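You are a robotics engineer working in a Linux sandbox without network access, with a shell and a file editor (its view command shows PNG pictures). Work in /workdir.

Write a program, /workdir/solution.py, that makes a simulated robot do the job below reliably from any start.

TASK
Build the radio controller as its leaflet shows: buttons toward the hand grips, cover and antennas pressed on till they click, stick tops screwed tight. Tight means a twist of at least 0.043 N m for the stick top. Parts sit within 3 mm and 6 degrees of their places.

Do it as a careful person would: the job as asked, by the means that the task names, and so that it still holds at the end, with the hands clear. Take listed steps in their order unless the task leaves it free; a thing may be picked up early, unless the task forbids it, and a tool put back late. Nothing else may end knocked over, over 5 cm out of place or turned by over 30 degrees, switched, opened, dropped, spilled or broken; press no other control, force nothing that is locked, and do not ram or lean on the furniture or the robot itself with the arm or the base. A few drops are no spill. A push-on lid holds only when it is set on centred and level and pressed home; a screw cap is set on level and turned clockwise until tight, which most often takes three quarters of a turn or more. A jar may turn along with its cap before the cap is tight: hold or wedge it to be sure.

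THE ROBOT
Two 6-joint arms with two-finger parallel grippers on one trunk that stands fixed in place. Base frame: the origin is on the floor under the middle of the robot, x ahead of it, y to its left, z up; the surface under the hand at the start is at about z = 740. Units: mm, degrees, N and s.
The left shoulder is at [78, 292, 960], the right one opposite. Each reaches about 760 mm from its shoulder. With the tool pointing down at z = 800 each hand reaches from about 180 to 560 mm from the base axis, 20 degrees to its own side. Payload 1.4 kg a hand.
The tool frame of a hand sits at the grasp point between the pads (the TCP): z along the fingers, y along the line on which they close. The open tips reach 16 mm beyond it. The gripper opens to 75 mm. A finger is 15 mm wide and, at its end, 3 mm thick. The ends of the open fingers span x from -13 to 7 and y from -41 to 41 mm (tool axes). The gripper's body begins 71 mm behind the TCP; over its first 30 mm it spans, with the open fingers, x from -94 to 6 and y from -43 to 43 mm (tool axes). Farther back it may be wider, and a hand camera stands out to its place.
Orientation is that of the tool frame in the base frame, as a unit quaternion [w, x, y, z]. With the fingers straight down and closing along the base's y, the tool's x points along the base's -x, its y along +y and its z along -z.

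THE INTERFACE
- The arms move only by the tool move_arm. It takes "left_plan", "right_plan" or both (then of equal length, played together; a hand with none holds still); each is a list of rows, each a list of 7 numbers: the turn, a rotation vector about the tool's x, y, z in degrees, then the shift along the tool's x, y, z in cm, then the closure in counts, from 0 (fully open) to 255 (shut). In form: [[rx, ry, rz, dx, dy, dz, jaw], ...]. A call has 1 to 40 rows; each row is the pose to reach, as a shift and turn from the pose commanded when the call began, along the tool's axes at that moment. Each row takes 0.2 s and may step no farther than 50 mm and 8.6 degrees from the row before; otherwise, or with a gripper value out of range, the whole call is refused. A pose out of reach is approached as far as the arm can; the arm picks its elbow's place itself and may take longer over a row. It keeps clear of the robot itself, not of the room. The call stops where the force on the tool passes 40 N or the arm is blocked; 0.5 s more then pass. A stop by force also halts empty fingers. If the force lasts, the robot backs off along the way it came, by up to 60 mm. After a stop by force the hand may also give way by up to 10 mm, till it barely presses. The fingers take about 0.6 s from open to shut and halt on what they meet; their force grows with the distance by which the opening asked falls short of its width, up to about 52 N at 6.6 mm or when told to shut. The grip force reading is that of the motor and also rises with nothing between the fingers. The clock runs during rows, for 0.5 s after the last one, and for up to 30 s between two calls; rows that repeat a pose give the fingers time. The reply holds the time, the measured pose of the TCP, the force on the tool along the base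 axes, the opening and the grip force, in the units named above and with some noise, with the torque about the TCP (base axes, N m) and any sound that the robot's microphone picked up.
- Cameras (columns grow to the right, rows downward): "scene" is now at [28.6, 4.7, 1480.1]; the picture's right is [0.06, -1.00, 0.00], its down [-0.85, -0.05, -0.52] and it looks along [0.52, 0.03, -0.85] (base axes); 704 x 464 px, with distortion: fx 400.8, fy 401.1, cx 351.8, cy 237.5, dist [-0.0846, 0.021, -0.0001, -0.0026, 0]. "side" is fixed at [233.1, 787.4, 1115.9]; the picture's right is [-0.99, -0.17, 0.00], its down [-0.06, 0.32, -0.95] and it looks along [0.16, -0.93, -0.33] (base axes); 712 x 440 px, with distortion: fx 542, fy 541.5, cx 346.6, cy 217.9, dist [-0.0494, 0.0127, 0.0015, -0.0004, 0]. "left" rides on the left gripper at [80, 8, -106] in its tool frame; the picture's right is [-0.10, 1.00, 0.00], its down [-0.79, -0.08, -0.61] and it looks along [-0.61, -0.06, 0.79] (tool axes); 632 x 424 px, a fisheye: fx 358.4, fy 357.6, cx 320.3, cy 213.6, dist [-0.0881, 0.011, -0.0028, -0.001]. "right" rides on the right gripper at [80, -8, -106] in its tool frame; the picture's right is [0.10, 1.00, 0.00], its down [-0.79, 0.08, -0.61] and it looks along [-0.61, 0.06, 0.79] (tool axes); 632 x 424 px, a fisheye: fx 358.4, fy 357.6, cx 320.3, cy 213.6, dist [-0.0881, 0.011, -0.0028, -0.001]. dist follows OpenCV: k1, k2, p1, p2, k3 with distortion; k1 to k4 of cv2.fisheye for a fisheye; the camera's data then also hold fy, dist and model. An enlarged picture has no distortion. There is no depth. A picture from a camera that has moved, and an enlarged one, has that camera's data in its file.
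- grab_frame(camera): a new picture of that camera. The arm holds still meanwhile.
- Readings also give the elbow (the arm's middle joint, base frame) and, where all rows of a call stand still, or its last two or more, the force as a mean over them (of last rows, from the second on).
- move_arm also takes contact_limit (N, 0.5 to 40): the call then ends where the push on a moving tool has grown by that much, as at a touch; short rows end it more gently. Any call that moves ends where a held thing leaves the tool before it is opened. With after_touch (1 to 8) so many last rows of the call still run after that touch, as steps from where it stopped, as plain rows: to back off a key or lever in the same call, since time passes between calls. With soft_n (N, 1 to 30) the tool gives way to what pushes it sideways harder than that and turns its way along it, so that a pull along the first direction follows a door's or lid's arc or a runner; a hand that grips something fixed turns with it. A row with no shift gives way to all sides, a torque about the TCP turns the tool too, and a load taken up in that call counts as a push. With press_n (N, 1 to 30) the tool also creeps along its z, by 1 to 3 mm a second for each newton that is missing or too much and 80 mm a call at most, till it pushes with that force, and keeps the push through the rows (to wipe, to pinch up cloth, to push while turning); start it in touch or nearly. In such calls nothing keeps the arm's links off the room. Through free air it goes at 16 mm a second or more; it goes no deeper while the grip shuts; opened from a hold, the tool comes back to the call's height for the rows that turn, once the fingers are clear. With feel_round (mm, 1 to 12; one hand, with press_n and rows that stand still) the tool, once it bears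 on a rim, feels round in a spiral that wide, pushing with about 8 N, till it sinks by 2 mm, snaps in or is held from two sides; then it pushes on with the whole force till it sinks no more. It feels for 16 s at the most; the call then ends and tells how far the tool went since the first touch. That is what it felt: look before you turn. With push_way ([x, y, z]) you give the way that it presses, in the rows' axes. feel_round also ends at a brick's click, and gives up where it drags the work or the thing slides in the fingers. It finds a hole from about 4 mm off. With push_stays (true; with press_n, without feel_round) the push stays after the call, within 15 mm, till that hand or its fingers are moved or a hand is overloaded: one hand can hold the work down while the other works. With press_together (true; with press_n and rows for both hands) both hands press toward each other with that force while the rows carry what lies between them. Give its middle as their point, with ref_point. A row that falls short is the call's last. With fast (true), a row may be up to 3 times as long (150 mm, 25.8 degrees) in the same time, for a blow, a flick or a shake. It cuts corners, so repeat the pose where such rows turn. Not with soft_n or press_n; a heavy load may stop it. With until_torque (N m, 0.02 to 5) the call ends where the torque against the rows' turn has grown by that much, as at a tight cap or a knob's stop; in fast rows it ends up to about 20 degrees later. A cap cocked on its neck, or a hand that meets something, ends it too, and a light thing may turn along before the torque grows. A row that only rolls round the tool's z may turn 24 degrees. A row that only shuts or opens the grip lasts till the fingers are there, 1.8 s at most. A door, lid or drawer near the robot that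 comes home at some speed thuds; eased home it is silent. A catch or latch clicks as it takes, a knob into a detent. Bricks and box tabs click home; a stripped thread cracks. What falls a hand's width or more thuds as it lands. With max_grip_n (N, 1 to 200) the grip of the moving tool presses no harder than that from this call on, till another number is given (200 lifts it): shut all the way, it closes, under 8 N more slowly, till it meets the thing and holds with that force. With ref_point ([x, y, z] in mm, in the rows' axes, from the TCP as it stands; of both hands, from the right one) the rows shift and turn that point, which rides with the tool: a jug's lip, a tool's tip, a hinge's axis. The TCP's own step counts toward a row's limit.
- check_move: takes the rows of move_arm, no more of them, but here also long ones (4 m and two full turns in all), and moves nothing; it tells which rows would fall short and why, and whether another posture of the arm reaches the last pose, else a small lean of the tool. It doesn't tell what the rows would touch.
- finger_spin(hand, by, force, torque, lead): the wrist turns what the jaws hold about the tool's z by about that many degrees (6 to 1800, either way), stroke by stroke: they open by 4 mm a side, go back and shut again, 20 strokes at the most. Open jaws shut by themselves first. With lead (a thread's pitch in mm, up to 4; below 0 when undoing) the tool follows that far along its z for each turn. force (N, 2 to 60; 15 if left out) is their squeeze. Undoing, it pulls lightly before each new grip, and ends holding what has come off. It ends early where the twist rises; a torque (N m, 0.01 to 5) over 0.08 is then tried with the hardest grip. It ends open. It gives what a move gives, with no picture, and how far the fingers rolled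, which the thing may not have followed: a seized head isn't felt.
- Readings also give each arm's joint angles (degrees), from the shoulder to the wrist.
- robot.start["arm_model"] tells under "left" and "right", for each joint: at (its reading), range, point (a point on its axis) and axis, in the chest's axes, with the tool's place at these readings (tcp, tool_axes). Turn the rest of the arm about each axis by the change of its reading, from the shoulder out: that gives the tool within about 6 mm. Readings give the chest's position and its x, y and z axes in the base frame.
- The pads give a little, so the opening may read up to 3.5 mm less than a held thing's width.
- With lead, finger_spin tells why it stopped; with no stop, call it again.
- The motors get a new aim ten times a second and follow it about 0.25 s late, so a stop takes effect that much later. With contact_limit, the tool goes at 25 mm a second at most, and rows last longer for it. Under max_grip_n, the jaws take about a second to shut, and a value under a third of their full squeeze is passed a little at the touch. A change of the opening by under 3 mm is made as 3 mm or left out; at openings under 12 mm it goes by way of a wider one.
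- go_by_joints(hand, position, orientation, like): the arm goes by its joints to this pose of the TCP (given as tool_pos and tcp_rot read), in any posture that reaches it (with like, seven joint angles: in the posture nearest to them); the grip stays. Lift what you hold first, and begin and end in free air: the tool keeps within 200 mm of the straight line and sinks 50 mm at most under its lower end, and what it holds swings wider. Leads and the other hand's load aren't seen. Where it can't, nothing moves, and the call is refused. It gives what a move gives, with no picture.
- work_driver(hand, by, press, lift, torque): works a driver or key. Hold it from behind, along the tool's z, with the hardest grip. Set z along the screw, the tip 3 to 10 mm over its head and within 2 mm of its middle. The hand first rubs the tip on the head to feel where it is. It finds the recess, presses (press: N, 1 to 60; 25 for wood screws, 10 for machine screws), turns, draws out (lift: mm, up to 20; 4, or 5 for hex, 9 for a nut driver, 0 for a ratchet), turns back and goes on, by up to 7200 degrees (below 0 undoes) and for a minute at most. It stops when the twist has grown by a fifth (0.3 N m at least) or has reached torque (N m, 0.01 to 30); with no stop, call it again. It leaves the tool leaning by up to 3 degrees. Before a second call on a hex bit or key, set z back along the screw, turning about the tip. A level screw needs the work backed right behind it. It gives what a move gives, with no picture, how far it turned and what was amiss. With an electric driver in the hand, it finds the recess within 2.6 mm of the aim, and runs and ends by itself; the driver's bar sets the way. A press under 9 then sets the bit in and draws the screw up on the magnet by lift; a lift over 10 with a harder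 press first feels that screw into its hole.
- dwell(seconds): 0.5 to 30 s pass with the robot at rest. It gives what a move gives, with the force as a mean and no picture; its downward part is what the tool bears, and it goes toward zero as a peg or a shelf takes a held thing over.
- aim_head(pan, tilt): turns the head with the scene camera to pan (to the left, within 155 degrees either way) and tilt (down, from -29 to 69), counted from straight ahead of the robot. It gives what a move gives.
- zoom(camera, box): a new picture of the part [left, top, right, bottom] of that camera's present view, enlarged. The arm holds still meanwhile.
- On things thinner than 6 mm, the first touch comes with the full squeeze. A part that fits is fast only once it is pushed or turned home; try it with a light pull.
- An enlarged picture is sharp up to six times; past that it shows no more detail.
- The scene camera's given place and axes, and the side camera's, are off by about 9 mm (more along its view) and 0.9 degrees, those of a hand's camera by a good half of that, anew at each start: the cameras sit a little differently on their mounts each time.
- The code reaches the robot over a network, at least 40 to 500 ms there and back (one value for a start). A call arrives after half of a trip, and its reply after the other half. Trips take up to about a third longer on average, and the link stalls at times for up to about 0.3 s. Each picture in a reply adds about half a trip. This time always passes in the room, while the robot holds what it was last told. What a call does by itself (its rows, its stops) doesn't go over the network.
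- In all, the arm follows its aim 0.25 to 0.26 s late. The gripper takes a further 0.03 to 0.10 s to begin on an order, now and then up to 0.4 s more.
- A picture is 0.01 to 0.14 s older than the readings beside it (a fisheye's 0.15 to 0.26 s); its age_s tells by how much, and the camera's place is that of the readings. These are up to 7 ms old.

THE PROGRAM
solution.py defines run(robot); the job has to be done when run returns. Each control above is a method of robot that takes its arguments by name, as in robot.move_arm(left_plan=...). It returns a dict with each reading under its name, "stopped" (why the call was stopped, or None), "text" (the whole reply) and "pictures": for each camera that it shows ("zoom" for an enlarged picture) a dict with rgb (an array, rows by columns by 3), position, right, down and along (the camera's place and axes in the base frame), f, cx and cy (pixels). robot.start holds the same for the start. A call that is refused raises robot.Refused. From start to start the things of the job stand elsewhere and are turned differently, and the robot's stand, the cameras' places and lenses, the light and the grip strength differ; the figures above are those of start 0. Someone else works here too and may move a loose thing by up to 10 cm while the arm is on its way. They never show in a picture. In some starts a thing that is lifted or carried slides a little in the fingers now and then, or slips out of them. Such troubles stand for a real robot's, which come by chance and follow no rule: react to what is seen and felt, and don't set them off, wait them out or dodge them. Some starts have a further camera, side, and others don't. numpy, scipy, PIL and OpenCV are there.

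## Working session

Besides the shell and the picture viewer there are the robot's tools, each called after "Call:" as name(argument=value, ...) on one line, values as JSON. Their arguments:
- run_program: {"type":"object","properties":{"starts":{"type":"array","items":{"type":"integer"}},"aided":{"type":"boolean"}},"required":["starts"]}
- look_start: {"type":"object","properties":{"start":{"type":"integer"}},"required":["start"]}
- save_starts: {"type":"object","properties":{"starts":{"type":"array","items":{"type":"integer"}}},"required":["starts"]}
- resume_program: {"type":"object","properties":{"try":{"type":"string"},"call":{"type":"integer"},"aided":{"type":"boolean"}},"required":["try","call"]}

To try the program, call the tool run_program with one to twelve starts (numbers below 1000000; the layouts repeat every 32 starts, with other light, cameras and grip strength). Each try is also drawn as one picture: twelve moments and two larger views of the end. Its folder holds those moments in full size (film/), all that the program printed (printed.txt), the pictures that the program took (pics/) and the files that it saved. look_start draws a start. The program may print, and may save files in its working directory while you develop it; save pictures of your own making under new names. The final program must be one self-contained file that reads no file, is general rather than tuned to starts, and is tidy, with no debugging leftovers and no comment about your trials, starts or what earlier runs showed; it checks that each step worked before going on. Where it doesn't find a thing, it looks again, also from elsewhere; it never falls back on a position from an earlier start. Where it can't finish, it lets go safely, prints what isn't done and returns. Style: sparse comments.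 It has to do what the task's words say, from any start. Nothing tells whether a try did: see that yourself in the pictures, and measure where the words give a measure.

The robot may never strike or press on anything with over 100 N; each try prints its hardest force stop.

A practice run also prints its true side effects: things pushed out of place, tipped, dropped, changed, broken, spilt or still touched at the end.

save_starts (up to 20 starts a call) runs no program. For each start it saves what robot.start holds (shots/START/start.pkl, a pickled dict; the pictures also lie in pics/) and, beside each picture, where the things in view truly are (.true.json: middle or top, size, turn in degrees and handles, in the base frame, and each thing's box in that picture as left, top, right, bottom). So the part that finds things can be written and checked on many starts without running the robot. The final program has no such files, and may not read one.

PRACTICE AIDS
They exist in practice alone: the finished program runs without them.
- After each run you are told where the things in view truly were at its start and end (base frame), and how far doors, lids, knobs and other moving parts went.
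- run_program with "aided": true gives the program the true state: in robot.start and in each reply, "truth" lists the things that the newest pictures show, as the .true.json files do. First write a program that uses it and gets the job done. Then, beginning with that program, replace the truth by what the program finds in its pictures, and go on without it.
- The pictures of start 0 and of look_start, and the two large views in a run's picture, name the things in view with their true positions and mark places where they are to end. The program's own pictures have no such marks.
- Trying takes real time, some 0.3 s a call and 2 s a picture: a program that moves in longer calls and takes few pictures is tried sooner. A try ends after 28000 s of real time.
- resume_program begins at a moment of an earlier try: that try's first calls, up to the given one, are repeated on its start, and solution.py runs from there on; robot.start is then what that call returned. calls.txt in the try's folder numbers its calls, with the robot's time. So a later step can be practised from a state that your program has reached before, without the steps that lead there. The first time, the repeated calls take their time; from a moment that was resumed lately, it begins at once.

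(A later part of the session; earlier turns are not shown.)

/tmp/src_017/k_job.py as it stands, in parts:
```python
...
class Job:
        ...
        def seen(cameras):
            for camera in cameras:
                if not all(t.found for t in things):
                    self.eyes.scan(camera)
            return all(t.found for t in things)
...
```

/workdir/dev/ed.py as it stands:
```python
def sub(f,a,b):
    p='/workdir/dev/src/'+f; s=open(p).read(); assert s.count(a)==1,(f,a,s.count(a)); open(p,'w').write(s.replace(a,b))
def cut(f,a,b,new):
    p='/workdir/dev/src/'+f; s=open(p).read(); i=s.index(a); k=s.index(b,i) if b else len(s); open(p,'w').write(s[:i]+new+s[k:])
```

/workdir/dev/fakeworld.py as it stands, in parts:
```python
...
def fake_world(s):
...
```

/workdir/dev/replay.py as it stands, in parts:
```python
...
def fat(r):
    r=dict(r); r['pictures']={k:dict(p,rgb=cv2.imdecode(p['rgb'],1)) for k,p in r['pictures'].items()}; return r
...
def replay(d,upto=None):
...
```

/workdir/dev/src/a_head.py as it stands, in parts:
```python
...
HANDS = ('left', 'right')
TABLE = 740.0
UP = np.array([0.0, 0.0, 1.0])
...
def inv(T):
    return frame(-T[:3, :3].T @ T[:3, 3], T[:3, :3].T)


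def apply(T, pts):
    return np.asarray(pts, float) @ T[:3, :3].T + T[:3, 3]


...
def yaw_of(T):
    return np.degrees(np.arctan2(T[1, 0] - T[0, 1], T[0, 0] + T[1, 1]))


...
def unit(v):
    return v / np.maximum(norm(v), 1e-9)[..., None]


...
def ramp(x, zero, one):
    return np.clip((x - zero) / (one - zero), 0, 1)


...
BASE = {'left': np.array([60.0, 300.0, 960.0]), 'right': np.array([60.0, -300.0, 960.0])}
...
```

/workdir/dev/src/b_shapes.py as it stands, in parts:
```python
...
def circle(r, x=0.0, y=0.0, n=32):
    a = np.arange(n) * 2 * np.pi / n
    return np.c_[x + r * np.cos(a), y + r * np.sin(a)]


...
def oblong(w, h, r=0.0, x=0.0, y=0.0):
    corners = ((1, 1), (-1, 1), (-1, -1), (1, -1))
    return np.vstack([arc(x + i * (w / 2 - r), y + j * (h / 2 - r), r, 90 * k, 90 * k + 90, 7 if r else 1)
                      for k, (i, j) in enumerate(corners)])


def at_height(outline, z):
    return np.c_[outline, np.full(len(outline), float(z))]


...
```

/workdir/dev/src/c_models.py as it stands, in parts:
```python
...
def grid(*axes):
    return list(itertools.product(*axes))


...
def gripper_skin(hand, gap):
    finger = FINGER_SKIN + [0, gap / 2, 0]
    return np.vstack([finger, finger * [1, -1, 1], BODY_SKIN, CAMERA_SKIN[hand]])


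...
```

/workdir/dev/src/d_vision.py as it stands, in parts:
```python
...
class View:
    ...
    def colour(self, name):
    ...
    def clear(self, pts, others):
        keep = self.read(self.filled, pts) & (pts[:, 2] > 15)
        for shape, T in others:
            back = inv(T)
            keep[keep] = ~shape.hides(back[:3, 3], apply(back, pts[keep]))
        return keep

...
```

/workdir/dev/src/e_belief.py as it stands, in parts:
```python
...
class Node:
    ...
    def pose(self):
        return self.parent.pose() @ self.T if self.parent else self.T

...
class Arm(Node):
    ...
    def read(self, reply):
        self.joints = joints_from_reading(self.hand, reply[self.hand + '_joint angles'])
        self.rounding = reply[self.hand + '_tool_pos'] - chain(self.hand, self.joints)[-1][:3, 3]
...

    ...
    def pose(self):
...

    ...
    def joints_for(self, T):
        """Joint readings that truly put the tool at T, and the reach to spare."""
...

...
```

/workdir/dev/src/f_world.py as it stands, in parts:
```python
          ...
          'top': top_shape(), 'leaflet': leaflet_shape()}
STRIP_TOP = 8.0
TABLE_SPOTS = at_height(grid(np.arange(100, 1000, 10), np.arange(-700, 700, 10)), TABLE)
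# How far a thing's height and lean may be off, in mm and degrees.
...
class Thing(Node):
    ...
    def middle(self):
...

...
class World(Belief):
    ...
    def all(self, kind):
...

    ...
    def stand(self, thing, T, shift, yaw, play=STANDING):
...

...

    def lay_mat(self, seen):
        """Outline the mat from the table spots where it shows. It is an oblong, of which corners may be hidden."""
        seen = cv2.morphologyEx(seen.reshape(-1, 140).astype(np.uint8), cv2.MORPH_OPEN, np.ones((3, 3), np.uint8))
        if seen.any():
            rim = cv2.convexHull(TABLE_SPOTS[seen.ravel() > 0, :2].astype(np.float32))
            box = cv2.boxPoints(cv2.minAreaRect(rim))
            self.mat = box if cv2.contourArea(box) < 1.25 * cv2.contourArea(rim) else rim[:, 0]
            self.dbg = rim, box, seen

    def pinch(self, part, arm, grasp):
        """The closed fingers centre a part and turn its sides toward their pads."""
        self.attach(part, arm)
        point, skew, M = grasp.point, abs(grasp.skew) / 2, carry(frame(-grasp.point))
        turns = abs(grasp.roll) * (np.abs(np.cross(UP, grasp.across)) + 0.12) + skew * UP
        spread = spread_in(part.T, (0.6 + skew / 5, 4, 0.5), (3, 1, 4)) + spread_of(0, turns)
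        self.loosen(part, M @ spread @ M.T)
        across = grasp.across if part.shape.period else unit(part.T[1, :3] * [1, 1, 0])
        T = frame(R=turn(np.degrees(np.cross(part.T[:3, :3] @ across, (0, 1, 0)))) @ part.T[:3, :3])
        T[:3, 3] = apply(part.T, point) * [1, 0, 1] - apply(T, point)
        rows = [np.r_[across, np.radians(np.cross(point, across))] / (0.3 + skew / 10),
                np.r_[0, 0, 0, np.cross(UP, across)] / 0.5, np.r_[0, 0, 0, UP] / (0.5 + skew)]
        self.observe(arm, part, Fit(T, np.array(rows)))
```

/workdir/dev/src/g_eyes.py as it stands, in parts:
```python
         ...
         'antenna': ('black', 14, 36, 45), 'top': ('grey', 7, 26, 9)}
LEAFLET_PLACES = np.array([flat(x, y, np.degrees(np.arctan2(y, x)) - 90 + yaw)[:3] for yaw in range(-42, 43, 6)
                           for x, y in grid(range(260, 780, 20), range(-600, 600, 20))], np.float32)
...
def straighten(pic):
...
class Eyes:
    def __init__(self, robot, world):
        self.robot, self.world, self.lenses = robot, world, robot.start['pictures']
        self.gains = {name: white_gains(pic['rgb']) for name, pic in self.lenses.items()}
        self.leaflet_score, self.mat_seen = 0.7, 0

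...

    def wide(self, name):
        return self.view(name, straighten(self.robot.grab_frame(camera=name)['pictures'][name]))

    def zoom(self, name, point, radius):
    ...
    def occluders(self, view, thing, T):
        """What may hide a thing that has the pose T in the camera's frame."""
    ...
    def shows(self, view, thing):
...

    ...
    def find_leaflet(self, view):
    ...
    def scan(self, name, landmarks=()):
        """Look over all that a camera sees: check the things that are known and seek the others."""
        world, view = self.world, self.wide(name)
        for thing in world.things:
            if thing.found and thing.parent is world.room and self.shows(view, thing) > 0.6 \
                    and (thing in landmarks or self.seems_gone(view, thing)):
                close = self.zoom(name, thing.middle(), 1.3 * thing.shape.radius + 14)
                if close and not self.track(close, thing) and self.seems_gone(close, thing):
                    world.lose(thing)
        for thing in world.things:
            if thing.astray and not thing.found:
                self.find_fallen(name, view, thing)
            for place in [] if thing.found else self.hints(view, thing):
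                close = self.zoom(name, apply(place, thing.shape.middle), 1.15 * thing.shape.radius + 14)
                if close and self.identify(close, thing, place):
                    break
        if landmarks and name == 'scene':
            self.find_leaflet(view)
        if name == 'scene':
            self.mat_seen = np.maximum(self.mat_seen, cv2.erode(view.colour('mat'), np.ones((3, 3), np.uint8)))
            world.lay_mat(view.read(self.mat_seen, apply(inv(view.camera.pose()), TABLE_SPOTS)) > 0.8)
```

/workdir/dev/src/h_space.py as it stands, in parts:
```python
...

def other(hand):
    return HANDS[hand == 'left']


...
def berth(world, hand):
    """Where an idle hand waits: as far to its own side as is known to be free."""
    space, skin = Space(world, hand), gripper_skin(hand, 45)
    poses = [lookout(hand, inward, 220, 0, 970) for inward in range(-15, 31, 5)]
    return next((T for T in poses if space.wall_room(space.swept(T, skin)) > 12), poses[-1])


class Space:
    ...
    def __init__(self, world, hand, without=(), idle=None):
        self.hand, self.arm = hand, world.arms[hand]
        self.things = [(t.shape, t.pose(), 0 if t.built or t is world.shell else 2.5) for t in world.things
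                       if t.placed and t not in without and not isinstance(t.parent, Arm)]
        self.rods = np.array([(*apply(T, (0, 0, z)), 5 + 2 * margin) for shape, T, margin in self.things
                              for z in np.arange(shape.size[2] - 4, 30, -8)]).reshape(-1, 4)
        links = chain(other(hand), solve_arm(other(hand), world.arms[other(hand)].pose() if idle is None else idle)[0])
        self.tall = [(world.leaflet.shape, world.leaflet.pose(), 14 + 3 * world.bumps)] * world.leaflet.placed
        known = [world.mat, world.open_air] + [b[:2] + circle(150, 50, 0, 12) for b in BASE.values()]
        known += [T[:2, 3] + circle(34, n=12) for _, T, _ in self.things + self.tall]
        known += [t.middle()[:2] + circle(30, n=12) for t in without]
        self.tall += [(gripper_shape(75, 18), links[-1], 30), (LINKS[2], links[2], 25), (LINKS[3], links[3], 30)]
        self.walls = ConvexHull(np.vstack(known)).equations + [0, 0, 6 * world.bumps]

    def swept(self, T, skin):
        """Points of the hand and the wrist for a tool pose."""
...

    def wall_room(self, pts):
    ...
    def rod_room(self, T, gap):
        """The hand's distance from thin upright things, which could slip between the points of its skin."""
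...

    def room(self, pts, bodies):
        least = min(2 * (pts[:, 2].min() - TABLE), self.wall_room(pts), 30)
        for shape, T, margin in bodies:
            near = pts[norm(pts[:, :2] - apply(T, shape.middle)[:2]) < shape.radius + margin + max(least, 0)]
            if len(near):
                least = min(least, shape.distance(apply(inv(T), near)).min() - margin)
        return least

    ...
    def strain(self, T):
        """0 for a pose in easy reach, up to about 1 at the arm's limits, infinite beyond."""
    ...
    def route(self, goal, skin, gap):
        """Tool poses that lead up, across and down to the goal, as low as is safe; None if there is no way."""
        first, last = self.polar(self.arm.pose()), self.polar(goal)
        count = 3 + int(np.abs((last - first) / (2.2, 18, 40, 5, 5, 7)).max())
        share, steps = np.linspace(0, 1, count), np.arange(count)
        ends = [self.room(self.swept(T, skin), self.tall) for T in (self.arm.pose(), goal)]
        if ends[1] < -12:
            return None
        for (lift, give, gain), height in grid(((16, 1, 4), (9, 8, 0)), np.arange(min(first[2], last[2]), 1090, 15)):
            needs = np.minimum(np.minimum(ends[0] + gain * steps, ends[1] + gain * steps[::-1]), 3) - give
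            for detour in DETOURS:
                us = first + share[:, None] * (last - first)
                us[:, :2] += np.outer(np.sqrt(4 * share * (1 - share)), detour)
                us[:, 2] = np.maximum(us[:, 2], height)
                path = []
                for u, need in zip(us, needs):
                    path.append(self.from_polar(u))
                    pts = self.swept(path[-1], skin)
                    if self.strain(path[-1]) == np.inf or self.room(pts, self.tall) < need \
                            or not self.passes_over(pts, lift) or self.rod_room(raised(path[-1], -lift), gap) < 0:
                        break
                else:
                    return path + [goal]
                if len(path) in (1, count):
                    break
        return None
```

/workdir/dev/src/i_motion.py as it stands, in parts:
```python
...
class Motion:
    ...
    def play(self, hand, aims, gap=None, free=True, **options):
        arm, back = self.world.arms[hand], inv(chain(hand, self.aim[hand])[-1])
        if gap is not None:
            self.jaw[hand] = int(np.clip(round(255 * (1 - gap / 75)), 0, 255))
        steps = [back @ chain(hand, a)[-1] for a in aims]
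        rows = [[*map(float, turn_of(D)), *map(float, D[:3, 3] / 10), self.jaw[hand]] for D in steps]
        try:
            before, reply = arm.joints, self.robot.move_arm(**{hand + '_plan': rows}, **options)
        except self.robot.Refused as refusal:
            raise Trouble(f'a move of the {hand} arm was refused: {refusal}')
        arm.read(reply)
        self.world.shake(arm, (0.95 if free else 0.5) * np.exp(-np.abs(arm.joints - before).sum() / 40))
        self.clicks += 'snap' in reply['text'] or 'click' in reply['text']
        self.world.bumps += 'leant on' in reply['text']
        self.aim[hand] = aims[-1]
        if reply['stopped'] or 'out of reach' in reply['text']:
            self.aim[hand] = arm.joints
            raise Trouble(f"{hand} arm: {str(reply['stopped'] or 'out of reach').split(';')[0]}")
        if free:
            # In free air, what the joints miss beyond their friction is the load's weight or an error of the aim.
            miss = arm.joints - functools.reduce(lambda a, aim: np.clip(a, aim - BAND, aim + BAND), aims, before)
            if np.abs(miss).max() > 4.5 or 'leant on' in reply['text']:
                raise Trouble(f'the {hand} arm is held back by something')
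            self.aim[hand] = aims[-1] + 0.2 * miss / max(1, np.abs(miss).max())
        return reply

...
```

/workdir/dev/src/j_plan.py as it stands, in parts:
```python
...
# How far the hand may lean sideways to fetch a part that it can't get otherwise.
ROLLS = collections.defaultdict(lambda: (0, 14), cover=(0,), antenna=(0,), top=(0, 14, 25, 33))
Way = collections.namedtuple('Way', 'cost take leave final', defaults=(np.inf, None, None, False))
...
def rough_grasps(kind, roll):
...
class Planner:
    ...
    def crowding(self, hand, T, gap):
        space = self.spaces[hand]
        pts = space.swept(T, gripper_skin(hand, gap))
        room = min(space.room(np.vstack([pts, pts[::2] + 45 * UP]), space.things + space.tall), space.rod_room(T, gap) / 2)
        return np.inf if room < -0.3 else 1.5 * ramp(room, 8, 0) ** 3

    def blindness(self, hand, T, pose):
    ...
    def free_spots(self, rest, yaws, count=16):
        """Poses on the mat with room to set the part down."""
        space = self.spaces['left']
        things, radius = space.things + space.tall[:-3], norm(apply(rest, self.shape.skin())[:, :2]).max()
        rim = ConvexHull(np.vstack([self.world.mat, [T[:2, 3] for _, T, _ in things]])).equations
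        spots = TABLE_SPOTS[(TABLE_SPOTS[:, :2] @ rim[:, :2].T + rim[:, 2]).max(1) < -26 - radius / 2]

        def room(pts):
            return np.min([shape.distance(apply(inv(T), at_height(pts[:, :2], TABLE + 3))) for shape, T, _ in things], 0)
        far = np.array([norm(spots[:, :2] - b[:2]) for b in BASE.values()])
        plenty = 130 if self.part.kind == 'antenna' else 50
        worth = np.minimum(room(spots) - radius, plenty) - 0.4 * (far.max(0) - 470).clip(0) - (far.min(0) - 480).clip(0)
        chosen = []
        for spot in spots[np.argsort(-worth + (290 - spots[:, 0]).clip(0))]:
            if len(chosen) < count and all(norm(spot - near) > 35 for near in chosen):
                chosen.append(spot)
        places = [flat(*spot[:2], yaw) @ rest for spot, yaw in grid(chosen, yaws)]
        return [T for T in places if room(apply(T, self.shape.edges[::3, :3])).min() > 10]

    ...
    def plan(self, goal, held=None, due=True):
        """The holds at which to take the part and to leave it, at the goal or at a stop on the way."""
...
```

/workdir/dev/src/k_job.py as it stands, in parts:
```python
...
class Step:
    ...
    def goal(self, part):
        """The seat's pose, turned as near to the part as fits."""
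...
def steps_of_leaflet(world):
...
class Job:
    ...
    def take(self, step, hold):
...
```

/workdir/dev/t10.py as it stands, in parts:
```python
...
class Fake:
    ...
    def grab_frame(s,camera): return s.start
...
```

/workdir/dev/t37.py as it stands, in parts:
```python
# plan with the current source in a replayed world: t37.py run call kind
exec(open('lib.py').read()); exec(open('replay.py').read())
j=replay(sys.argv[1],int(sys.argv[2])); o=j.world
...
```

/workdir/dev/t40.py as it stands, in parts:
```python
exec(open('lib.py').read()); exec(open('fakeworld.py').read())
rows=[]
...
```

View /workdir/view/wb.png

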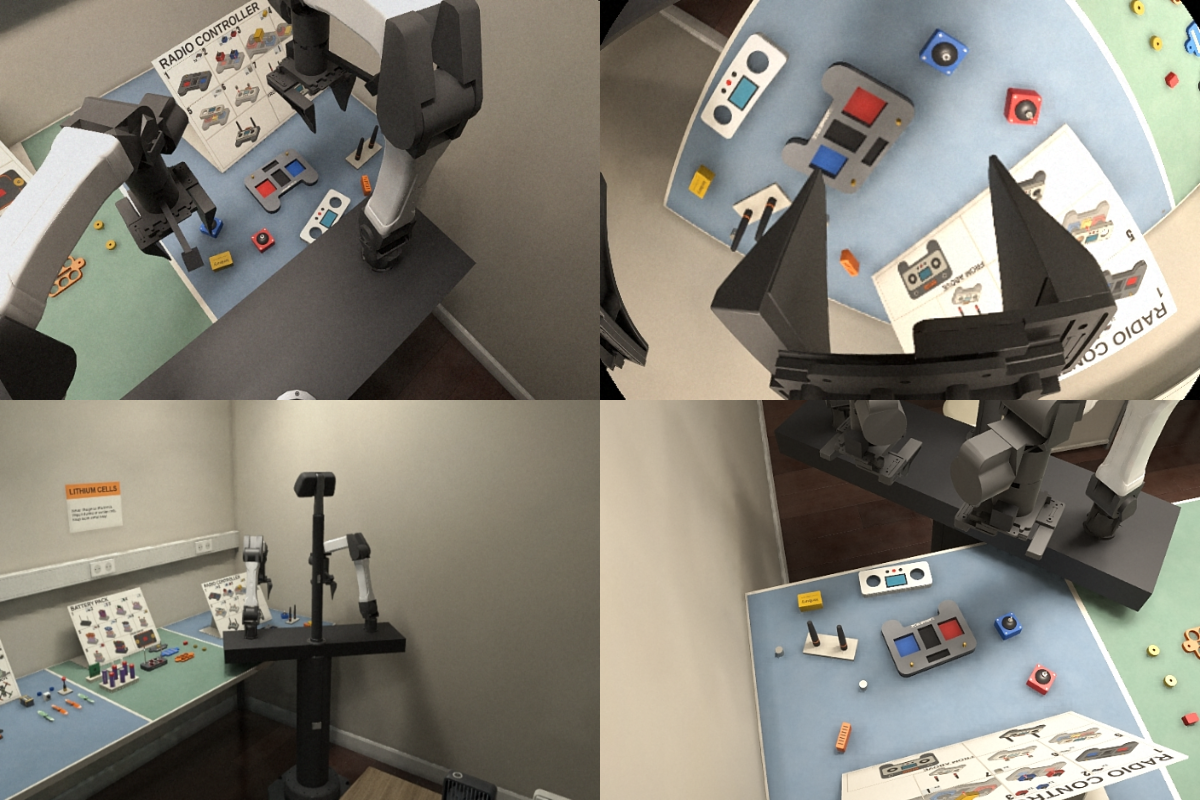

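```bash
cd /workdir/dev; grep -n "def circle" -A4 src/b_shapes.py; grep -n "def at_height" -A3 src/b_shapes.py; grep -n "HUES" src/*.py | head -3; grep -n "self.wide\|eyes.wide" src/*.py
python3 - <<'E'
from ed import *
sub('g_eyes.py',"""    def wide(self, name):
        return self.view(name, straighten(self.robot.grab_frame(camera=name)['pictures'][name]))
""",'''    def balanced(self, name, pic):
        """A view whose colours are set right by the mat round the known things."""
        view, samples = self.view(name, pic), []
        back = inv(view.camera.pose())
        for thing in self.world.things:
            if thing.found and thing.parent is self.world.room:
                ring = apply(back, at_height(thing.middle()[:2] + circle(thing.shape.radius + 15, n=16), TABLE))
                ring = ring[view.clear(ring, self.occluders(view, thing, back @ thing.pose()))]
                samples += list(view.read(view.rgb, ring) + 1.0)
        if len(samples) > 45:
            self.gains[name] = unit(MAT_TINT) / np.median(unit(np.array(samples)), 0)
        return self.view(name, pic)
''')
sub('g_eyes.py',"""        world, view = self.world, self.wide(name)
""","""        world, pic = self.world, straighten(self.robot.grab_frame(camera=name)['pictures'][name])
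        view = self.balanced(name, pic)
""")
sub('g_eyes.py',"""        if landmarks and name == 'scene':
            self.find_leaflet(view)
        if name == 'scene':
""","""        if name == 'scene':
            view = self.balanced(name, pic)
            if landmarks:
                self.find_leaflet(view)
""")
sub('g_eyes.py',"LEAFLET_PLACES = np.array([flat","MAT_TINT = np.array([0.86, 1.0, 1.17])\nLEAFLET_PLACES = np.array([flat")
E
cat > t38.py <<'E'
# mat outline in table axes, from the scene frames and the camera estimate of recorded runs
exec(open('lib.py').read()); exec(open('replay.py').read()); exec(open('fakeworld.py').read())
import glob,io
def rebuilt(d,upto):
    with contextlib.redirect_stdout(io.StringIO()): j=replay(d,upto)
    o=j.world; r=j.eyes.robot._r; w=World(r.start); e=Eyes(r,w)
    for n in w.cameras: w.cameras[n].T=o.cameras[n].T
    for a,b in zip(w.things+[w.leaflet],o.things+[o.leaflet]):
        if getattr(b,'placed',b.found): w.stand(a,b.pose(),1,1); a.built=b.built
    for h in HANDS: w.arms[h].errors=o.arms[h].errors; w.arms[h].links=None
    g0=e.gains['scene']
    for n,a,rep in r.calls[1:upto]:
        if n=='move_arm':
            for arm in w.arms.values(): arm.read(rep)
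        if n=='grab_frame' and a['camera']=='scene':
            view=e.balanced('scene',straighten(fat(rep)['pictures']['scene']))
            e.mat_seen=np.maximum(e.mat_seen, cv2.erode(view.colour('mat'), np.ones((3, 3), np.uint8)))
    w.lay_mat(view.read(e.mat_seen, apply(inv(view.camera.pose()), TABLE_SPOTS)) > 0.8)
    return w,e,g0
if len(sys.argv)>1 and sys.argv[0]=='t38.py':
  for d in sys.argv[1:]:
    s=int(d.split('start')[1]); w,e,g0=rebuilt(d,60)
    B=inv(fake_world(s).table); rim,box,seen=w.dbg
    P=apply(B,at_height(box,740))[:,:2]; P=P[np.argsort(P[:,0]+0.1*P[:,1])]
    print(s,g0,e.gains['scene'],'ratio %.2f'%(cv2.contourArea(box)/cv2.contourArea(rim)),P.round().astype(int).tolist(),'rim max',round(apply(B,at_height(rim[:,0],740))[:,0].max()),flush=True)
    cv2.imwrite(f'/tmp/mat_{d}.png',seen[::-1,::-1]*255)
E
rm -f /tmp/mat_*; export OMP_NUM_THREADS=1; (python3 t38.py $(ls ../runs | grep ^019) > /tmp/a.txt 2>&1 &  python3 t38.py $(ls ../runs | grep ^018) > /tmp/b.txt 2>&1; wait); cat /tmp/a.txt /tmp/b.txt
```

```text
5:def circle(r, x=0.0, y=0.0, n=32):
6-    a = np.arange(n) * 2 * np.pi / n
7-    return np.c_[x + r * np.cos(a), y + r * np.sin(a)]
8-
9-
21:def at_height(outline, z):
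22-    return np.c_[outline, np.full(len(outline), float(z))]
23-
24-
src/c_models.py:8:HUES = {'red': (358, 11, 18, 0.22, 0.5), 'orange': (20, 10, 17, 0.3, 0.6), 'yellow': (46, 10, 17, 0.26, 0.55),
src/c_models.py:33:        if name in HUES:
src/d_vision.py:57:            if name in HUES:
src/g_eyes.py:283:        world, view = self.world, self.wide(name)
13 [1. 1. 1.] [0.92 0.98 1.07] ratio 1.30 [[100, -288], [100, 442], [740, -288], [740, 442]] rim max 740
19 [0.99 0.99 1.02] [0.98 0.99 1.02] ratio 1.09 [[104, -326], [104, 120], [747, -326], [747, 120]] rim max 747
20 [1.01 1.   0.99] [1.02 0.99 1.  ] ratio 1.20 [[103, -325], [103, 304], [747, -325], [747, 304]] rim max 747
21 [0.98 1.   1.02] [0.99 1.   1.01] ratio 1.33 [[104, -326], [104, 346], [740, -326], [740, 346]] rim max 740
22 [0.94 0.99 1.08] [0.94 0.99 1.05] ratio 1.52 [[57, -339], [57, 332], [636, -339], [636, 332]] rim max 636
24 [0.95 0.99 1.06] [0.93 0.99 1.05] ratio 1.26 [[104, -326], [104, 282], [747, -326], [747, 282]] rim max 747
26 [0.95 0.99 1.07] [0.92 0.97 1.09] ratio 1.16 [[104, -326], [104, 176], [740, -326], [740, 176]] rim max 740
27 [0.92 0.98 1.11] [0.9  0.98 1.09] ratio 1.05 [[102, -325], [102, 57], [745, -325], [745, 57]] rim max 745
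28 [0.95 1.01 1.04] [0.95 1.   1.02] ratio 1.15 [[100, -318], [100, 322], [740, -318], [740, 322]] rim max 740
29 [0.96 1.   1.04] [0.96 1.   1.03] ratio 1.19 [[96, -325], [96, 233], [747, -325], [747, 233]] rim max 747
30 [0.93 0.99 1.09] [0.93 0.98 1.07] ratio 1.20 [[103, -325], [103, 325], [747, -325], [747, 325]] rim max 747
7 [0.95 1.   1.05] [0.96 0.99 1.03] ratio 1.25 [[92, -317], [108, 449], [739, -330], [755, 435]] rim max 747
1 [0.95 1.01 1.05] [0.96 1.01 1.02] ratio 1.31 [[100, -328], [100, 272], [740, -328], [740, 272]] rim max 740
12 [0.92 1.   1.09] [0.9  0.97 1.1 ] ratio 1.28 [[103, -318], [103, 382], [747, -318], [747, 382]] rim max 747
13 [1. 1. 1.] [0.92 0.98 1.06] ratio 1.30 [[100, -288], [100, 442], [740, -288], [740, 442]] rim max 740
14 [0.95 0.98 1.07] [0.96 0.98 1.04] ratio 1.09 [[101, -323], [111, 333], [744, -333], [754, 323]] rim max 747
18 [0.98 0.99 1.03] [1.01 0.99 1.  ] ratio 1.32 [[103, -325], [103, 445], [747, -325], [747, 445]] rim max 747
2 [0.99 1.01 1.01] [1. 1. 1.] ratio 1.17 [[98, -325], [98, 375], [741, -325], [741, 375]] rim max 741
26 [0.95 0.99 1.07] [0.92 0.97 1.09] ratio 1.16 [[104, -326], [104, 176], [740, -326], [740, 176]] rim max 740
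27 [0.92 0.98 1.11] [0.9  0.98 1.09] ratio 1.05 [[102, -325], [102, 57], [745, -325], [745, 57]] rim max 745
3 [0.98 1.   1.02] [0.98 0.99 1.02] ratio 1.42 [[198, -333], [187, 54], [752, -316], [741, 71]] rim max 741
5 [0.92 1.01 1.09] [0.91 0.99 1.07] ratio 1.30 [[102, -325], [111, 317], [746, -333], [755, 308]] rim max 754
7 [0.95 1.   1.05] [0.96 0.99 1.03] ratio 1.24 [[92, -317], [108, 449], [739, -330], [755, 435]] rim max 747
8 [0.93 1.01 1.07] [0.94 1.   1.03] ratio 1.21 [[110, -318], [110, 442], [740, -318], [740, 442]] rim max 740
```

```bash
cd /workdir/dev; python3 - <<'E'
from ed import *
sub('f_world.py',"""            box = cv2.boxPoints(cv2.minAreaRect(rim))
            self.mat = box if cv2.contourArea(box) < 1.25 * cv2.contourArea(rim) else rim[:, 0]
            self.dbg = rim, box, seen
""","""            middle, (width, depth), angle = cv2.minAreaRect(rim)
            box = cv2.boxPoints((middle, (width + 2 * MAT_HEM, depth + 2 * MAT_HEM), angle))
            self.mat = box if width * depth < 1.5 * cv2.contourArea(rim) else rim[:, 0]
""")
sub('f_world.py',"STRIP_TOP = 8.0\n","STRIP_TOP, MAT_HEM = 8.0, 8.0\n")
sub('j_plan.py',"""        return np.inf if room < -0.3 else 1.5 * ramp(room, 8, 0) ** 3
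""","""        return np.inf if room < -0.3 else 1.5 * ramp(room, 8, 0) ** 3 + 3 * ramp(space.wall_room(pts), 24, 0) ** 2
""")
sub('h_space.py',"space.swept(T, skin)) > 12)","space.swept(T, skin)) > 22)")
E
cat > t37.py <<'E'
# plan with the current source in a replayed world: t37.py run call kind
exec(open('t38.py').read())
w,e,_=rebuilt(sys.argv[1],int(sys.argv[2]))
part=w.all(sys.argv[3])[0]; goal=[s for s in steps_of_leaflet(w) if s.kind==part.kind][0].goal(part)
for wo in ([],w.all('antenna'),w.all('antenna')+w.all('top')):
    t=time.time(); y=Planner(w,part,wo).plan(goal); print(len(wo),y.cost,y.take and (y.take.cost,vars(y.take.grasp)['tilt'],y.take.grasp.width,y.take.grasp.skew,y.take.grasp.roll),time.time()-t)
pl=Planner(w,part,w.all('antenna')+w.all('top')); sp=pl.spaces['right']
print([(np.round(e[:2],2).tolist(),round(e[2])) for e in sp.walls if e[1]<-0.5], part.pose()[:3,3])
for roll in (0,14,22):
    out=[]
    for gr in rough_grasps(part.kind,roll):
        for tw in pl.twists:
            T=part.pose()@tw@gr.T
            if sp.strain(T)<np.inf:
                sk=gripper_skin('right',gr.width+gr.slack+3.5); pts=sp.swept(T,sk); k=(pts[:,:2]@sp.walls[:,:2].T+sp.walls[:,2]).max(1).argmax()
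                out.append((round(sp.wall_room(pts)),round(sp.room(pts,sp.things),1),round(pts[:,2].min()-740,1),gr.tilt,gr.width,gr.skew,gr.roll,round(sp.strain(T),1),sk[k].round().tolist() if k<len(sk) else 'wrist',sp.arm.joints_for(T)[0].round().tolist()))
    for o in sorted(out,key=lambda o:-o[0])[:5]: print(*o)
E
python3 t37.py 019_start28 113 battery; python3 - <<'E'
import cv2,numpy as np,glob
ims=[cv2.resize(cv2.imread(f),(704,464)) for f in sorted(glob.glob('/workdir/shots/28/pics/*.png')) if 'scene' in f or 'right' in f]
cv2.imwrite('/workdir/view/wb.png',np.hstack(ims[:2]))
E
```

```text
0 inf None 1.1220769882202148
2 inf None 0.855297327041626
4 inf None 0.8189349174499512
[([0.0, -1.0], -488), ([-0.38, -0.92], -397), ([-0.37, -0.93], -393), ([-0.61, -0.79], -462), ([-0.79, -0.61], -499)] [ 182.72 -446.93  739.99]
-5 -5.2 5.6 -35 30 42 0 0.2 [6.0, -53.0, -41.0] [-25.0, 37.0, 40.0, -51.0, -21.0, 40.0]
-6 -5.6 12.1 -30 30 42 0 0.2 [6.0, -53.0, -41.0] [-27.0, 33.0, 42.0, -55.0, -18.0, 43.0]
-6 -5.8 12.2 -24 30 42 0 0.4 [6.0, -53.0, -41.0] [-28.0, 28.0, 46.0, -58.0, -15.0, 46.0]
-11 -11.4 5.6 -35 30 28 0 0.7 wrist [-31.0, 38.0, 38.0, -48.0, -17.0, 32.0]
-11 -11.4 5.6 -35 30 42 0 0.0 [6.0, -53.0, -41.0] [-25.0, 39.0, 35.0, -49.0, -21.0, 40.0]
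6 -18.7 -9.3 -35 30 42 -14 0.3 [6.0, -54.0, -41.0] [-21.0, 35.0, 46.0, -61.0, -28.0, 30.0]
2 -18.0 -9.0 -35 30 28 -14 0.6 [-98.0, -53.0, -41.0] [-25.0, 37.0, 43.0, -55.0, -25.0, 21.0]
0 -18.7 -9.3 -35 30 42 -14 0.0 [6.0, -54.0, -41.0] [-21.0, 37.0, 42.0, -59.0, -28.0, 30.0]
-1 -5.9 -0.1 -30 30 42 -14 0.2 [6.0, -54.0, -41.0] [-22.0, 32.0, 46.0, -63.0, -26.0, 34.0]
-2 -5.6 0.2 -30 30 28 -14 0.5 [-98.0, -53.0, -41.0] [-26.0, 34.0, 43.0, -57.0, -23.0, 23.0]
2 -32.9 -16.4 -35 30 42 -22 0.6 [6.0, -29.0, 16.0] [-18.0, 37.0, 45.0, -63.0, -33.0, 25.0]
-4 -31.9 -16.0 -35 30 28 -22 0.6 [-98.0, -53.0, -41.0] [-22.0, 39.0, 41.0, -55.0, -30.0, 14.0]
-7 -14.3 -7.1 -30 30 28 -22 0.4 [-98.0, -53.0, -41.0] [-22.0, 36.0, 41.0, -58.0, -28.0, 17.0]
-11 -31.9 -16.0 -35 30 28 -22 0.0 [-98.0, -53.0, -41.0] [-22.0, 41.0, 36.0, -52.0, -30.0, 14.0]
-22 -22.1 -6.2 -30 30 14 -22 0.4 [-98.0, -51.0, -41.0] [-27.0, 38.0, 38.0, -52.0, -25.0, 7.0]
```

View /workdir/view/wb.png

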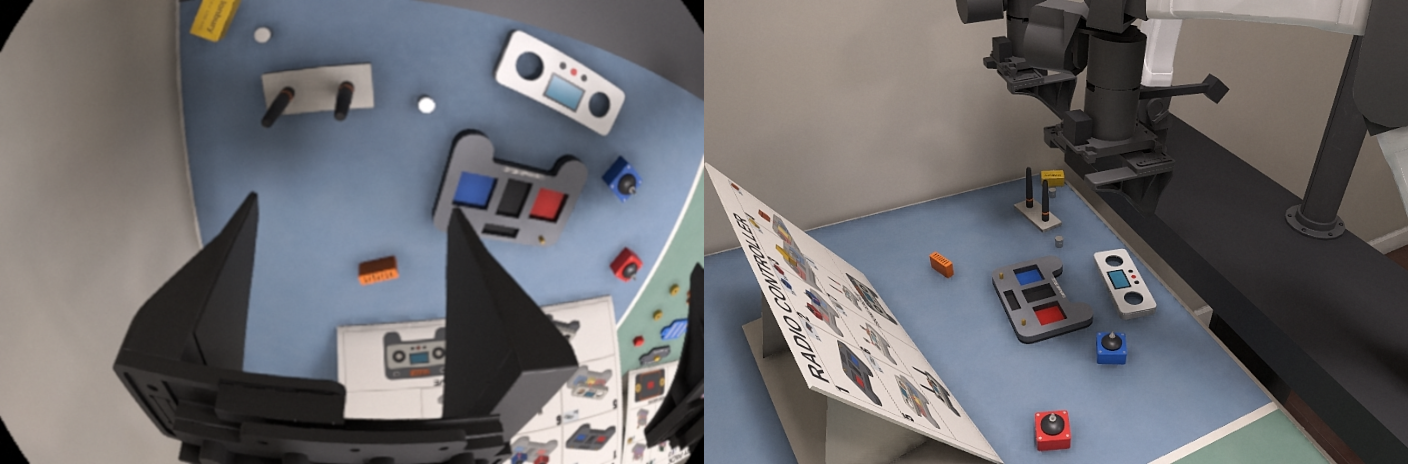

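```bash
cd /workdir/dev; python3 - <<'E'
from ed import *
cut('f_world.py',"    def lay_mat","    def pinch",'''    def lay_mat(self, seen):
        """Outline the mat from the table spots where it shows. It is an oblong, of which corners may be hidden."""
        seen = cv2.morphologyEx(seen.astype(np.uint8), cv2.MORPH_OPEN, np.ones((7, 7), np.uint8)) > 0
        if seen.any():
            rim = cv2.convexHull(TABLE_SPOTS[seen][:, :2].astype(np.float32))
            box = cv2.boxPoints(cv2.minAreaRect(rim))
            self.mat = box if cv2.contourArea(box) < 1.5 * cv2.contourArea(rim) else rim[:, 0]

''')
sub('f_world.py',"STRIP_TOP, MAT_HEM = 8.0, 8.0\n","STRIP_TOP = 8.0\n")
sub('f_world.py',"TABLE_SPOTS = at_height(grid(np.arange(100, 1000, 10), np.arange(-700, 700, 10)), TABLE)","TABLE_SPOTS = np.dstack(np.meshgrid(np.arange(100, 1000, 3.5), np.arange(-700, 700, 3.5), TABLE))")
sub('j_plan.py',"""        spots = TABLE_SPOTS[(TABLE_SPOTS[:, :2] @ rim[:, :2].T + rim[:, 2]).max(1) < -26 - radius / 2]
""","""        spots = TABLE_SPOTS[::3, ::3].reshape(-1, 3)
        spots = spots[(spots[:, :2] @ rim[:, :2].T + rim[:, 2]).max(1) < -30 - radius / 2]
""")
sub('j_plan.py',"""        room = min(space.room(np.vstack([pts, pts[::2] + 45 * UP]), space.things + space.tall), space.rod_room(T, gap) / 2)
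        return np.inf if room < -0.3 else 1.5 * ramp(room, 8, 0) ** 3 + 3 * ramp(space.wall_room(pts), 24, 0) ** 2
""","""        room = space.room(np.vstack([pts, pts[::2] + 45 * UP]), space.things + space.tall, HEM)
        room = min(room, space.rod_room(T, gap) / 2)
        return np.inf if room < -0.3 else 1.5 * ramp(room, 8, 0) ** 3 + 3 * ramp(space.wall_room(pts), 14, -HEM) ** 2
""")
sub('h_space.py',"space.swept(T, skin)) > 22)","space.swept(T, skin)) > 12)")
sub('h_space.py',"""    def room(self, pts, bodies):
        least = min(2 * (pts[:, 2].min() - TABLE), self.wall_room(pts), 30)""","""    def room(self, pts, bodies, hem=0.0):
        least = min(2 * (pts[:, 2].min() - TABLE), self.wall_room(pts) + hem, 30)""")
sub('h_space.py',"\n\ndef other(hand):","# How far the hand may go beyond the mat's edge, behind which there may be a wall.\nHEM = 7.0\n\n\ndef other(hand):")
sub('h_space.py',"circle(34, n=12)","circle(27, n=12)")
sub('h_space.py',"circle(30, n=12)","circle(25, n=12)")
sub('h_space.py',"""        ends = [self.room(self.swept(T, skin), self.tall) for T in (self.arm.pose(), goal)]
""","""        ends = [self.room(self.swept(T, skin), self.tall) for T in (self.arm.pose(), goal)]
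        brink = min(-5, *(self.wall_room(self.swept(T, skin)) - 1 for T in (self.arm.pose(), goal)))
""")
sub('h_space.py',"""                    if self.strain(path[-1]) == np.inf or self.room(pts, self.tall) < need \\
""","""                    if self.strain(path[-1]) == np.inf or self.room(pts, self.tall) < need or self.wall_room(pts) < brink \\
""")
s=open('fakeworld.py').read().replace("P[:,0]","P[...,0]").replace("P[:,1]","P[...,1]").replace("<756","<748"); open('fakeworld.py','w').write(s)
s=open('t38.py').read()
s=s[:s.index("    B=inv(fake")]+"""    B=inv(fake_world(s).table); P=apply(B,at_height(w.mat,740))[:,:2]; P=P[np.argsort(P[:,0]+0.1*P[:,1])]
    print(s,len(P),P.round().astype(int).tolist()[-4:],flush=True)
"""
open('t38.py','w').write(s)
E
sed -n 1,12p src/h_space.py
cat > t41.py <<'E'
exec(open('lib.py').read()); exec(open('fakeworld.py').read())
for s in range(32):
    w=fake_world(s); B=inv(w.table); X=lambda p:round(apply(B,at_height(p,740))[:,0].max())
    print(s,round(yaw_of(w.table)),'oblong',X(oblong(920,520,60)),'hands',X(np.vstack([a.pose()[:2,3]+circle(125) for a in w.arms.values()])),'base',X(np.vstack([b[:2]+circle(150,50,0,12) for b in BASE.values()])),'things',X(np.array([t.pose()[:2,3] for t in w.things if t.found])))
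E
python3 t41.py; python3 t37.py 019_start28 113 battery | head -4
```

```text
# -------------------------------------------------------------- free space

# Points of the gripper, each with the distance that the controller keeps between it and the robot's base plate.
GUARD = np.array([(x, y, z, 36) for x in (-89, -42, 5) for y in (-62, -31, 0, 31, 62) for z in (-69, -55)]
                 + [(-6, s * (36 - z / 4.6), z, 48) for s in (-1, 1) for z in (13, -9, -31, -53)] + [(90, 0, -120, 54)])
# Ways to bend a path, in degrees round the arm's base and in mm away from it.
DETOURS = ((0, 0), (0, -70), (0, 60), (12, -30), (-12, -30), (0, -150))
# How far the hand may go beyond the mat's edge, behind which there may be a wall.
HEM = 7.0

0 -45 oblong 644 hands 586 base 595 things 677
1 -90 oblong 520 hands 678 base 710 things 645
2 -45 oblong 744 hands 605 base 695 things 650
3 -45 oblong 695 hands 575 base 646 things 673
4 -45 oblong 695 hands 560 base 646 things 618
5 -45 oblong 595 hands 539 base 545 things 709
6 -45 oblong 645 hands 594 base 595 things 722
7 -45 oblong 595 hands 560 base 545 things 700
8 -90 oblong 320 hands 726 base 510 things 709
9 -45 oblong 744 hands 579 base 695 things 660
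10 -45 oblong 644 hands 594 base 595 things 637
11 -45 oblong 694 hands 538 base 645 things 653
12 -45 oblong 595 hands 745 base 545 things 655
13 -90 oblong 370 hands 601 base 560 things 722
14 -45 oblong 595 hands 617 base 545 things 684
15 -45 oblong 694 hands 569 base 645 things 699
16 -45 oblong 744 hands 677 base 695 things 721
17 -45 oblong 694 hands 525 base 645 things 647
18 -45 oblong 644 hands 592 base 595 things 709
19 -45 oblong 694 hands 550 base 645 things 727
20 -45 oblong 644 hands 593 base 595 things 707
21 -45 oblong 694 hands 561 base 645 things 696
22 -45 oblong 633 hands 502 base 583 things 614
23 -90 oblong 470 hands 740 base 660 things 711
24 -45 oblong 645 hands 503 base 595 things 662
25 -45 oblong 694 hands 631 base 645 things 683
26 -45 oblong 694 hands 641 base 645 things 710
27 -45 oblong 544 hands 488 base 494 things 650
28 -90 oblong 520 hands 693 base 710 things 708
29 -45 oblong 595 hands 554 base 545 things 698
30 -45 oblong 595 hands 532 base 545 things 631
31 -90 oblong 520 hands 753 base 710 things 715
0 inf None 1.0399219989776611
2 inf None 0.8089923858642578
4 inf None 0.78177809715271
[([0.0, -1.0], -483), ([-0.38, -0.92], -397), ([-0.36, -0.93], -391), ([-0.61, -0.79], -462), ([-0.79, -0.61], -499)] [ 182.72 -446.93  739.99]
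```

```bash
cd /workdir/dev; python3 - <<'E'
from ed import *
sub('h_space.py',"HEM = 7.0","HEM = 11.0")
sub('h_space.py',"circle(27, n=12)","circle(22, n=12)")
sub('h_space.py',"circle(25, n=12)","circle(22, n=12)")
sub('f_world.py',"circle(125)","circle(118)")
sub('h_space.py',"""        known += [T[:2, 3] + circle(22, n=12) for _, T, _ in self.things + self.tall]
        known += [t.middle()[:2] + circle(22, n=12) for t in without]
""","""        known += [t.pose()[:2, 3] + circle(22, n=12) for t in world.things + [world.leaflet]
                  if t.placed and not isinstance(t.parent, Arm)]
""")
sub('j_plan.py',"lambda: (0, 14)","lambda: (0, 7, 14)")
E
python3 t37.py 019_start28 113 battery | head -4; export OMP_NUM_THREADS=1; (python3 mock.py 28 $(seq 0 14) > /tmp/a.txt 2>&1 &  python3 mock.py $(seq 15 27) 29 30 31 > /tmp/b.txt 2>&1; wait); cat /tmp/a.txt /tmp/b.txt
```

```text
0 15.668470938786998 (np.float64(9.516608404037347), -24, 30, 28, -14) 2.5225937366485596
2 13.746745077361059 (np.float64(8.403571864980115), -24, 30, 28, -7) 2.2639572620391846
4 13.200302422017044 (np.float64(7.857129209636101), -24, 30, 28, -7) 2.257464647293091
[([0.0, -1.0], -483), ([-0.38, -0.92], -397), ([-0.36, -0.93], -391), ([-0.61, -0.79], -462), ([-0.79, -0.61], -499)] [ 182.72 -446.93  739.99]
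28 red:l8 blu:r0 ant:r0> bat:r-24~> bat:r0 mod:r0 cov:r-20~> cov:r8 top:r0 top:r-24 ant:r0 ant:r0 | 791s sim 27s cpu
0 red:l-12 blu:l0 bat:r30 mod:r36 cov:l8 top:l0 top:r-12 ant:l36 ant:r45> ant:l0 | 781s sim 16s cpu
1 red:l0 blu:r-12 bat:r8 mod:r8 cov:r-20~> cov:r8 top:l-24 top:r0 ant:r0 ant:r0 | 764s sim 15s cpu
2 red:l-24~> red:l0 blu:l-24 [the left arm has no clear way] bat:r23 mod:l30 cov:l0 top:l0 top:r-12 ant:l0 ant:l23 | 775s sim 17s cpu
3 red:l0 blu:l0 bat:r30 mod:r8 cov:r30 top:r0 top:l8 ant:r0 ant:r-12 | 754s sim 15s cpu
4 red:l-12 blu:l0 bat:l36 mod:r16 cov:l-12 top:r0 top:l23 ant:l-12 ant:l30 | 754s sim 14s cpu
5 red:l0 blu:l8 bat:l0 mod:r51> mod:l8 cov:r23 top:l0 top:r48> top:l0 ant:r30 ant:r30 | 812s sim 19s cpu
6 red:l0 blu:l0 bat:r30 mod:r30 cov:l0 top:l0 top:r54> top:l0 ant:l30 ant:l36 | 765s sim 15s cpu
7 red:l0 blu:l16 bat:r23 mod:r54~> mod:l0 cov:l8 top:r54> top:l0 top:r30 ant:r30 ant:r36 | 841s sim 20s cpu
8 red:r0 blu:r0 bat:r0 mod:r16 cov:r-20~> cov:r0 top:r-12 top:r-30 ant:r0 ant:r0 | 749s sim 10s cpu
9 red:l0 blu:l0 bat:l-12 mod:l30 cov:r0> cov:l0 top:l36 top:l-12 ant:l0 ant:l-12 | 755s sim 12s cpu
10 red:l0 blu:l0 bat:r23 mod:r30 cov:l0 top:l0 top:r-12 ant:l36 ant:r51> ant:l0 | 783s sim 15s cpu
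11 red:l0 blu:l0 bat:l-12 mod:l0 cov:l0 top:l0 top:r30 ant:l30 ant:l41 | 728s sim 12s cpu
12 red:l0 blu:l23 ant:r41> bat:l56~> bat:l0 mod:r-12> mod:l0 cov:r30> cov:l8 top:l0 top:l-12 ant:l0 ant:r45 | 928s sim 28s cpu
13 red:r0 blu:r0 bat:r0 mod:r-24> mod:r0 cov:r-20~> cov:r0 ant:r0> top:r-24 top:r54> top:r0 ant:r0 ant:r0 | 821s sim 29s cpu
14 red:l0 blu:r23 bat:l0 mod:r48> mod:l16 cov:l16 top:r-12 top:r23 ant:r30 ant:r30 | 840s sim 13s cpu
15 red:l0 blu:l0 bat:r23 mod:l45> mod:l0 cov:l8 top:l-12 top:r36 ant:l-12 ant:r30 | 773s sim 19s cpu
16 red:l0 blu:l-12 bat:l16 mod:r16 cov:r23 top:l0 top:r54> top:l0 ant:l0 ant:r0 | 772s sim 20s cpu
17 red:l0 blu:l-12 bat:r30 mod:l-12 cov:l8 top:l0 top:l0 ant:l-12 ant:l23 | 738s sim 13s cpu
18 red:l-12 blu:l0 bat:l0 mod:r41~> mod:l0 cov:l-12> cov:l0 top:r23> top:l0 top:r-30 ant:r30 ant:r16 | 835s sim 22s cpu
19 red:l-12 blu:l0 bat:r0> bat:l0 mod:l23 cov:r0> cov:l0 top:l51> top:l0 top:r54> top:l0 ant:l-12 ant:l30 | 834s sim 22s cpu
20 red:l-12 blu:l0 bat:r16 mod:l30 cov:r8 top:r-30 top:r56~R-14> top:l0 ant:r0 ant:r-12 | 797s sim 21s cpu
21 red:l-24 blu:l-12 bat:l16 mod:r0> mod:l0 cov:r0> cov:l0 top:r30 top:r-30 ant:l0 ant:l-12 | 808s sim 17s cpu
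22 red:l0 blu:l16 bat:r23 mod:r36 cov:r0> cov:l0 top:l-12 top:l41> top:l0 ant:l-12 ant:l23 | 786s sim 19s cpu
23 red:r0 blu:r0 bat:r56~> bat:r0 mod:r0 cov:r0 top:r0 top:r16 ant:r0 ant:r0 | 751s sim 16s cpu
24 red:l0 blu:l0 bat:l0 mod:r36 cov:l16 top:l0 top:r30 ant:l30 ant:l48> ant:l0 | 768s sim 15s cpu
25 red:l0 blu:l0 bat:r-30> bat:l0 mod:r8 cov:r23 top:l0 top:r0 ant:l23 ant:l30 | 784s sim 14s cpu
26 red:l-12 ant:l30> ant:r41> blu:l51> blu:l0 bat:r8> bat:l0 mod:l16 cov:l0~> cov:l8 top:l0 top:r51> top:l0 ant:l0 ant:l0 | 892s sim 40s cpu
27 red:l0 blu:l30 bat:r30 mod:l30 cov:l23 top:r30 top:r-12 ant:r51> ant:l23 ant:r60> ant:r30 | 885s sim 15s cpu
29 red:l0 blu:l23 bat:r-12 mod:r30 cov:r-12 top:r45> top:l0 top:r-24 ant:r51> ant:l0 ant:r51> ant:l23 | 903s sim 19s cpu
30 red:l0 blu:l0 bat:r0 mod:r-12> mod:l0 cov:r0 top:l0 ant:r41> top:r51> top:l0 ant:l0 ant:l30 | 836s sim 31s cpu
31 red:r0 blu:r0 bat:r0 mod:r-12 cov:r0 top:r-24 [the right arm has no clear way] top:r-24 top:r-24 top:r-30 top:r-24 top:r-30 top:r-24 top:r48 top:r-30 top:r0 top:r-30 [the right arm has no clear way] ant:r0> top:r51> top:r0 ant:r0 ant:r0 | 805s sim 64s cpu
```

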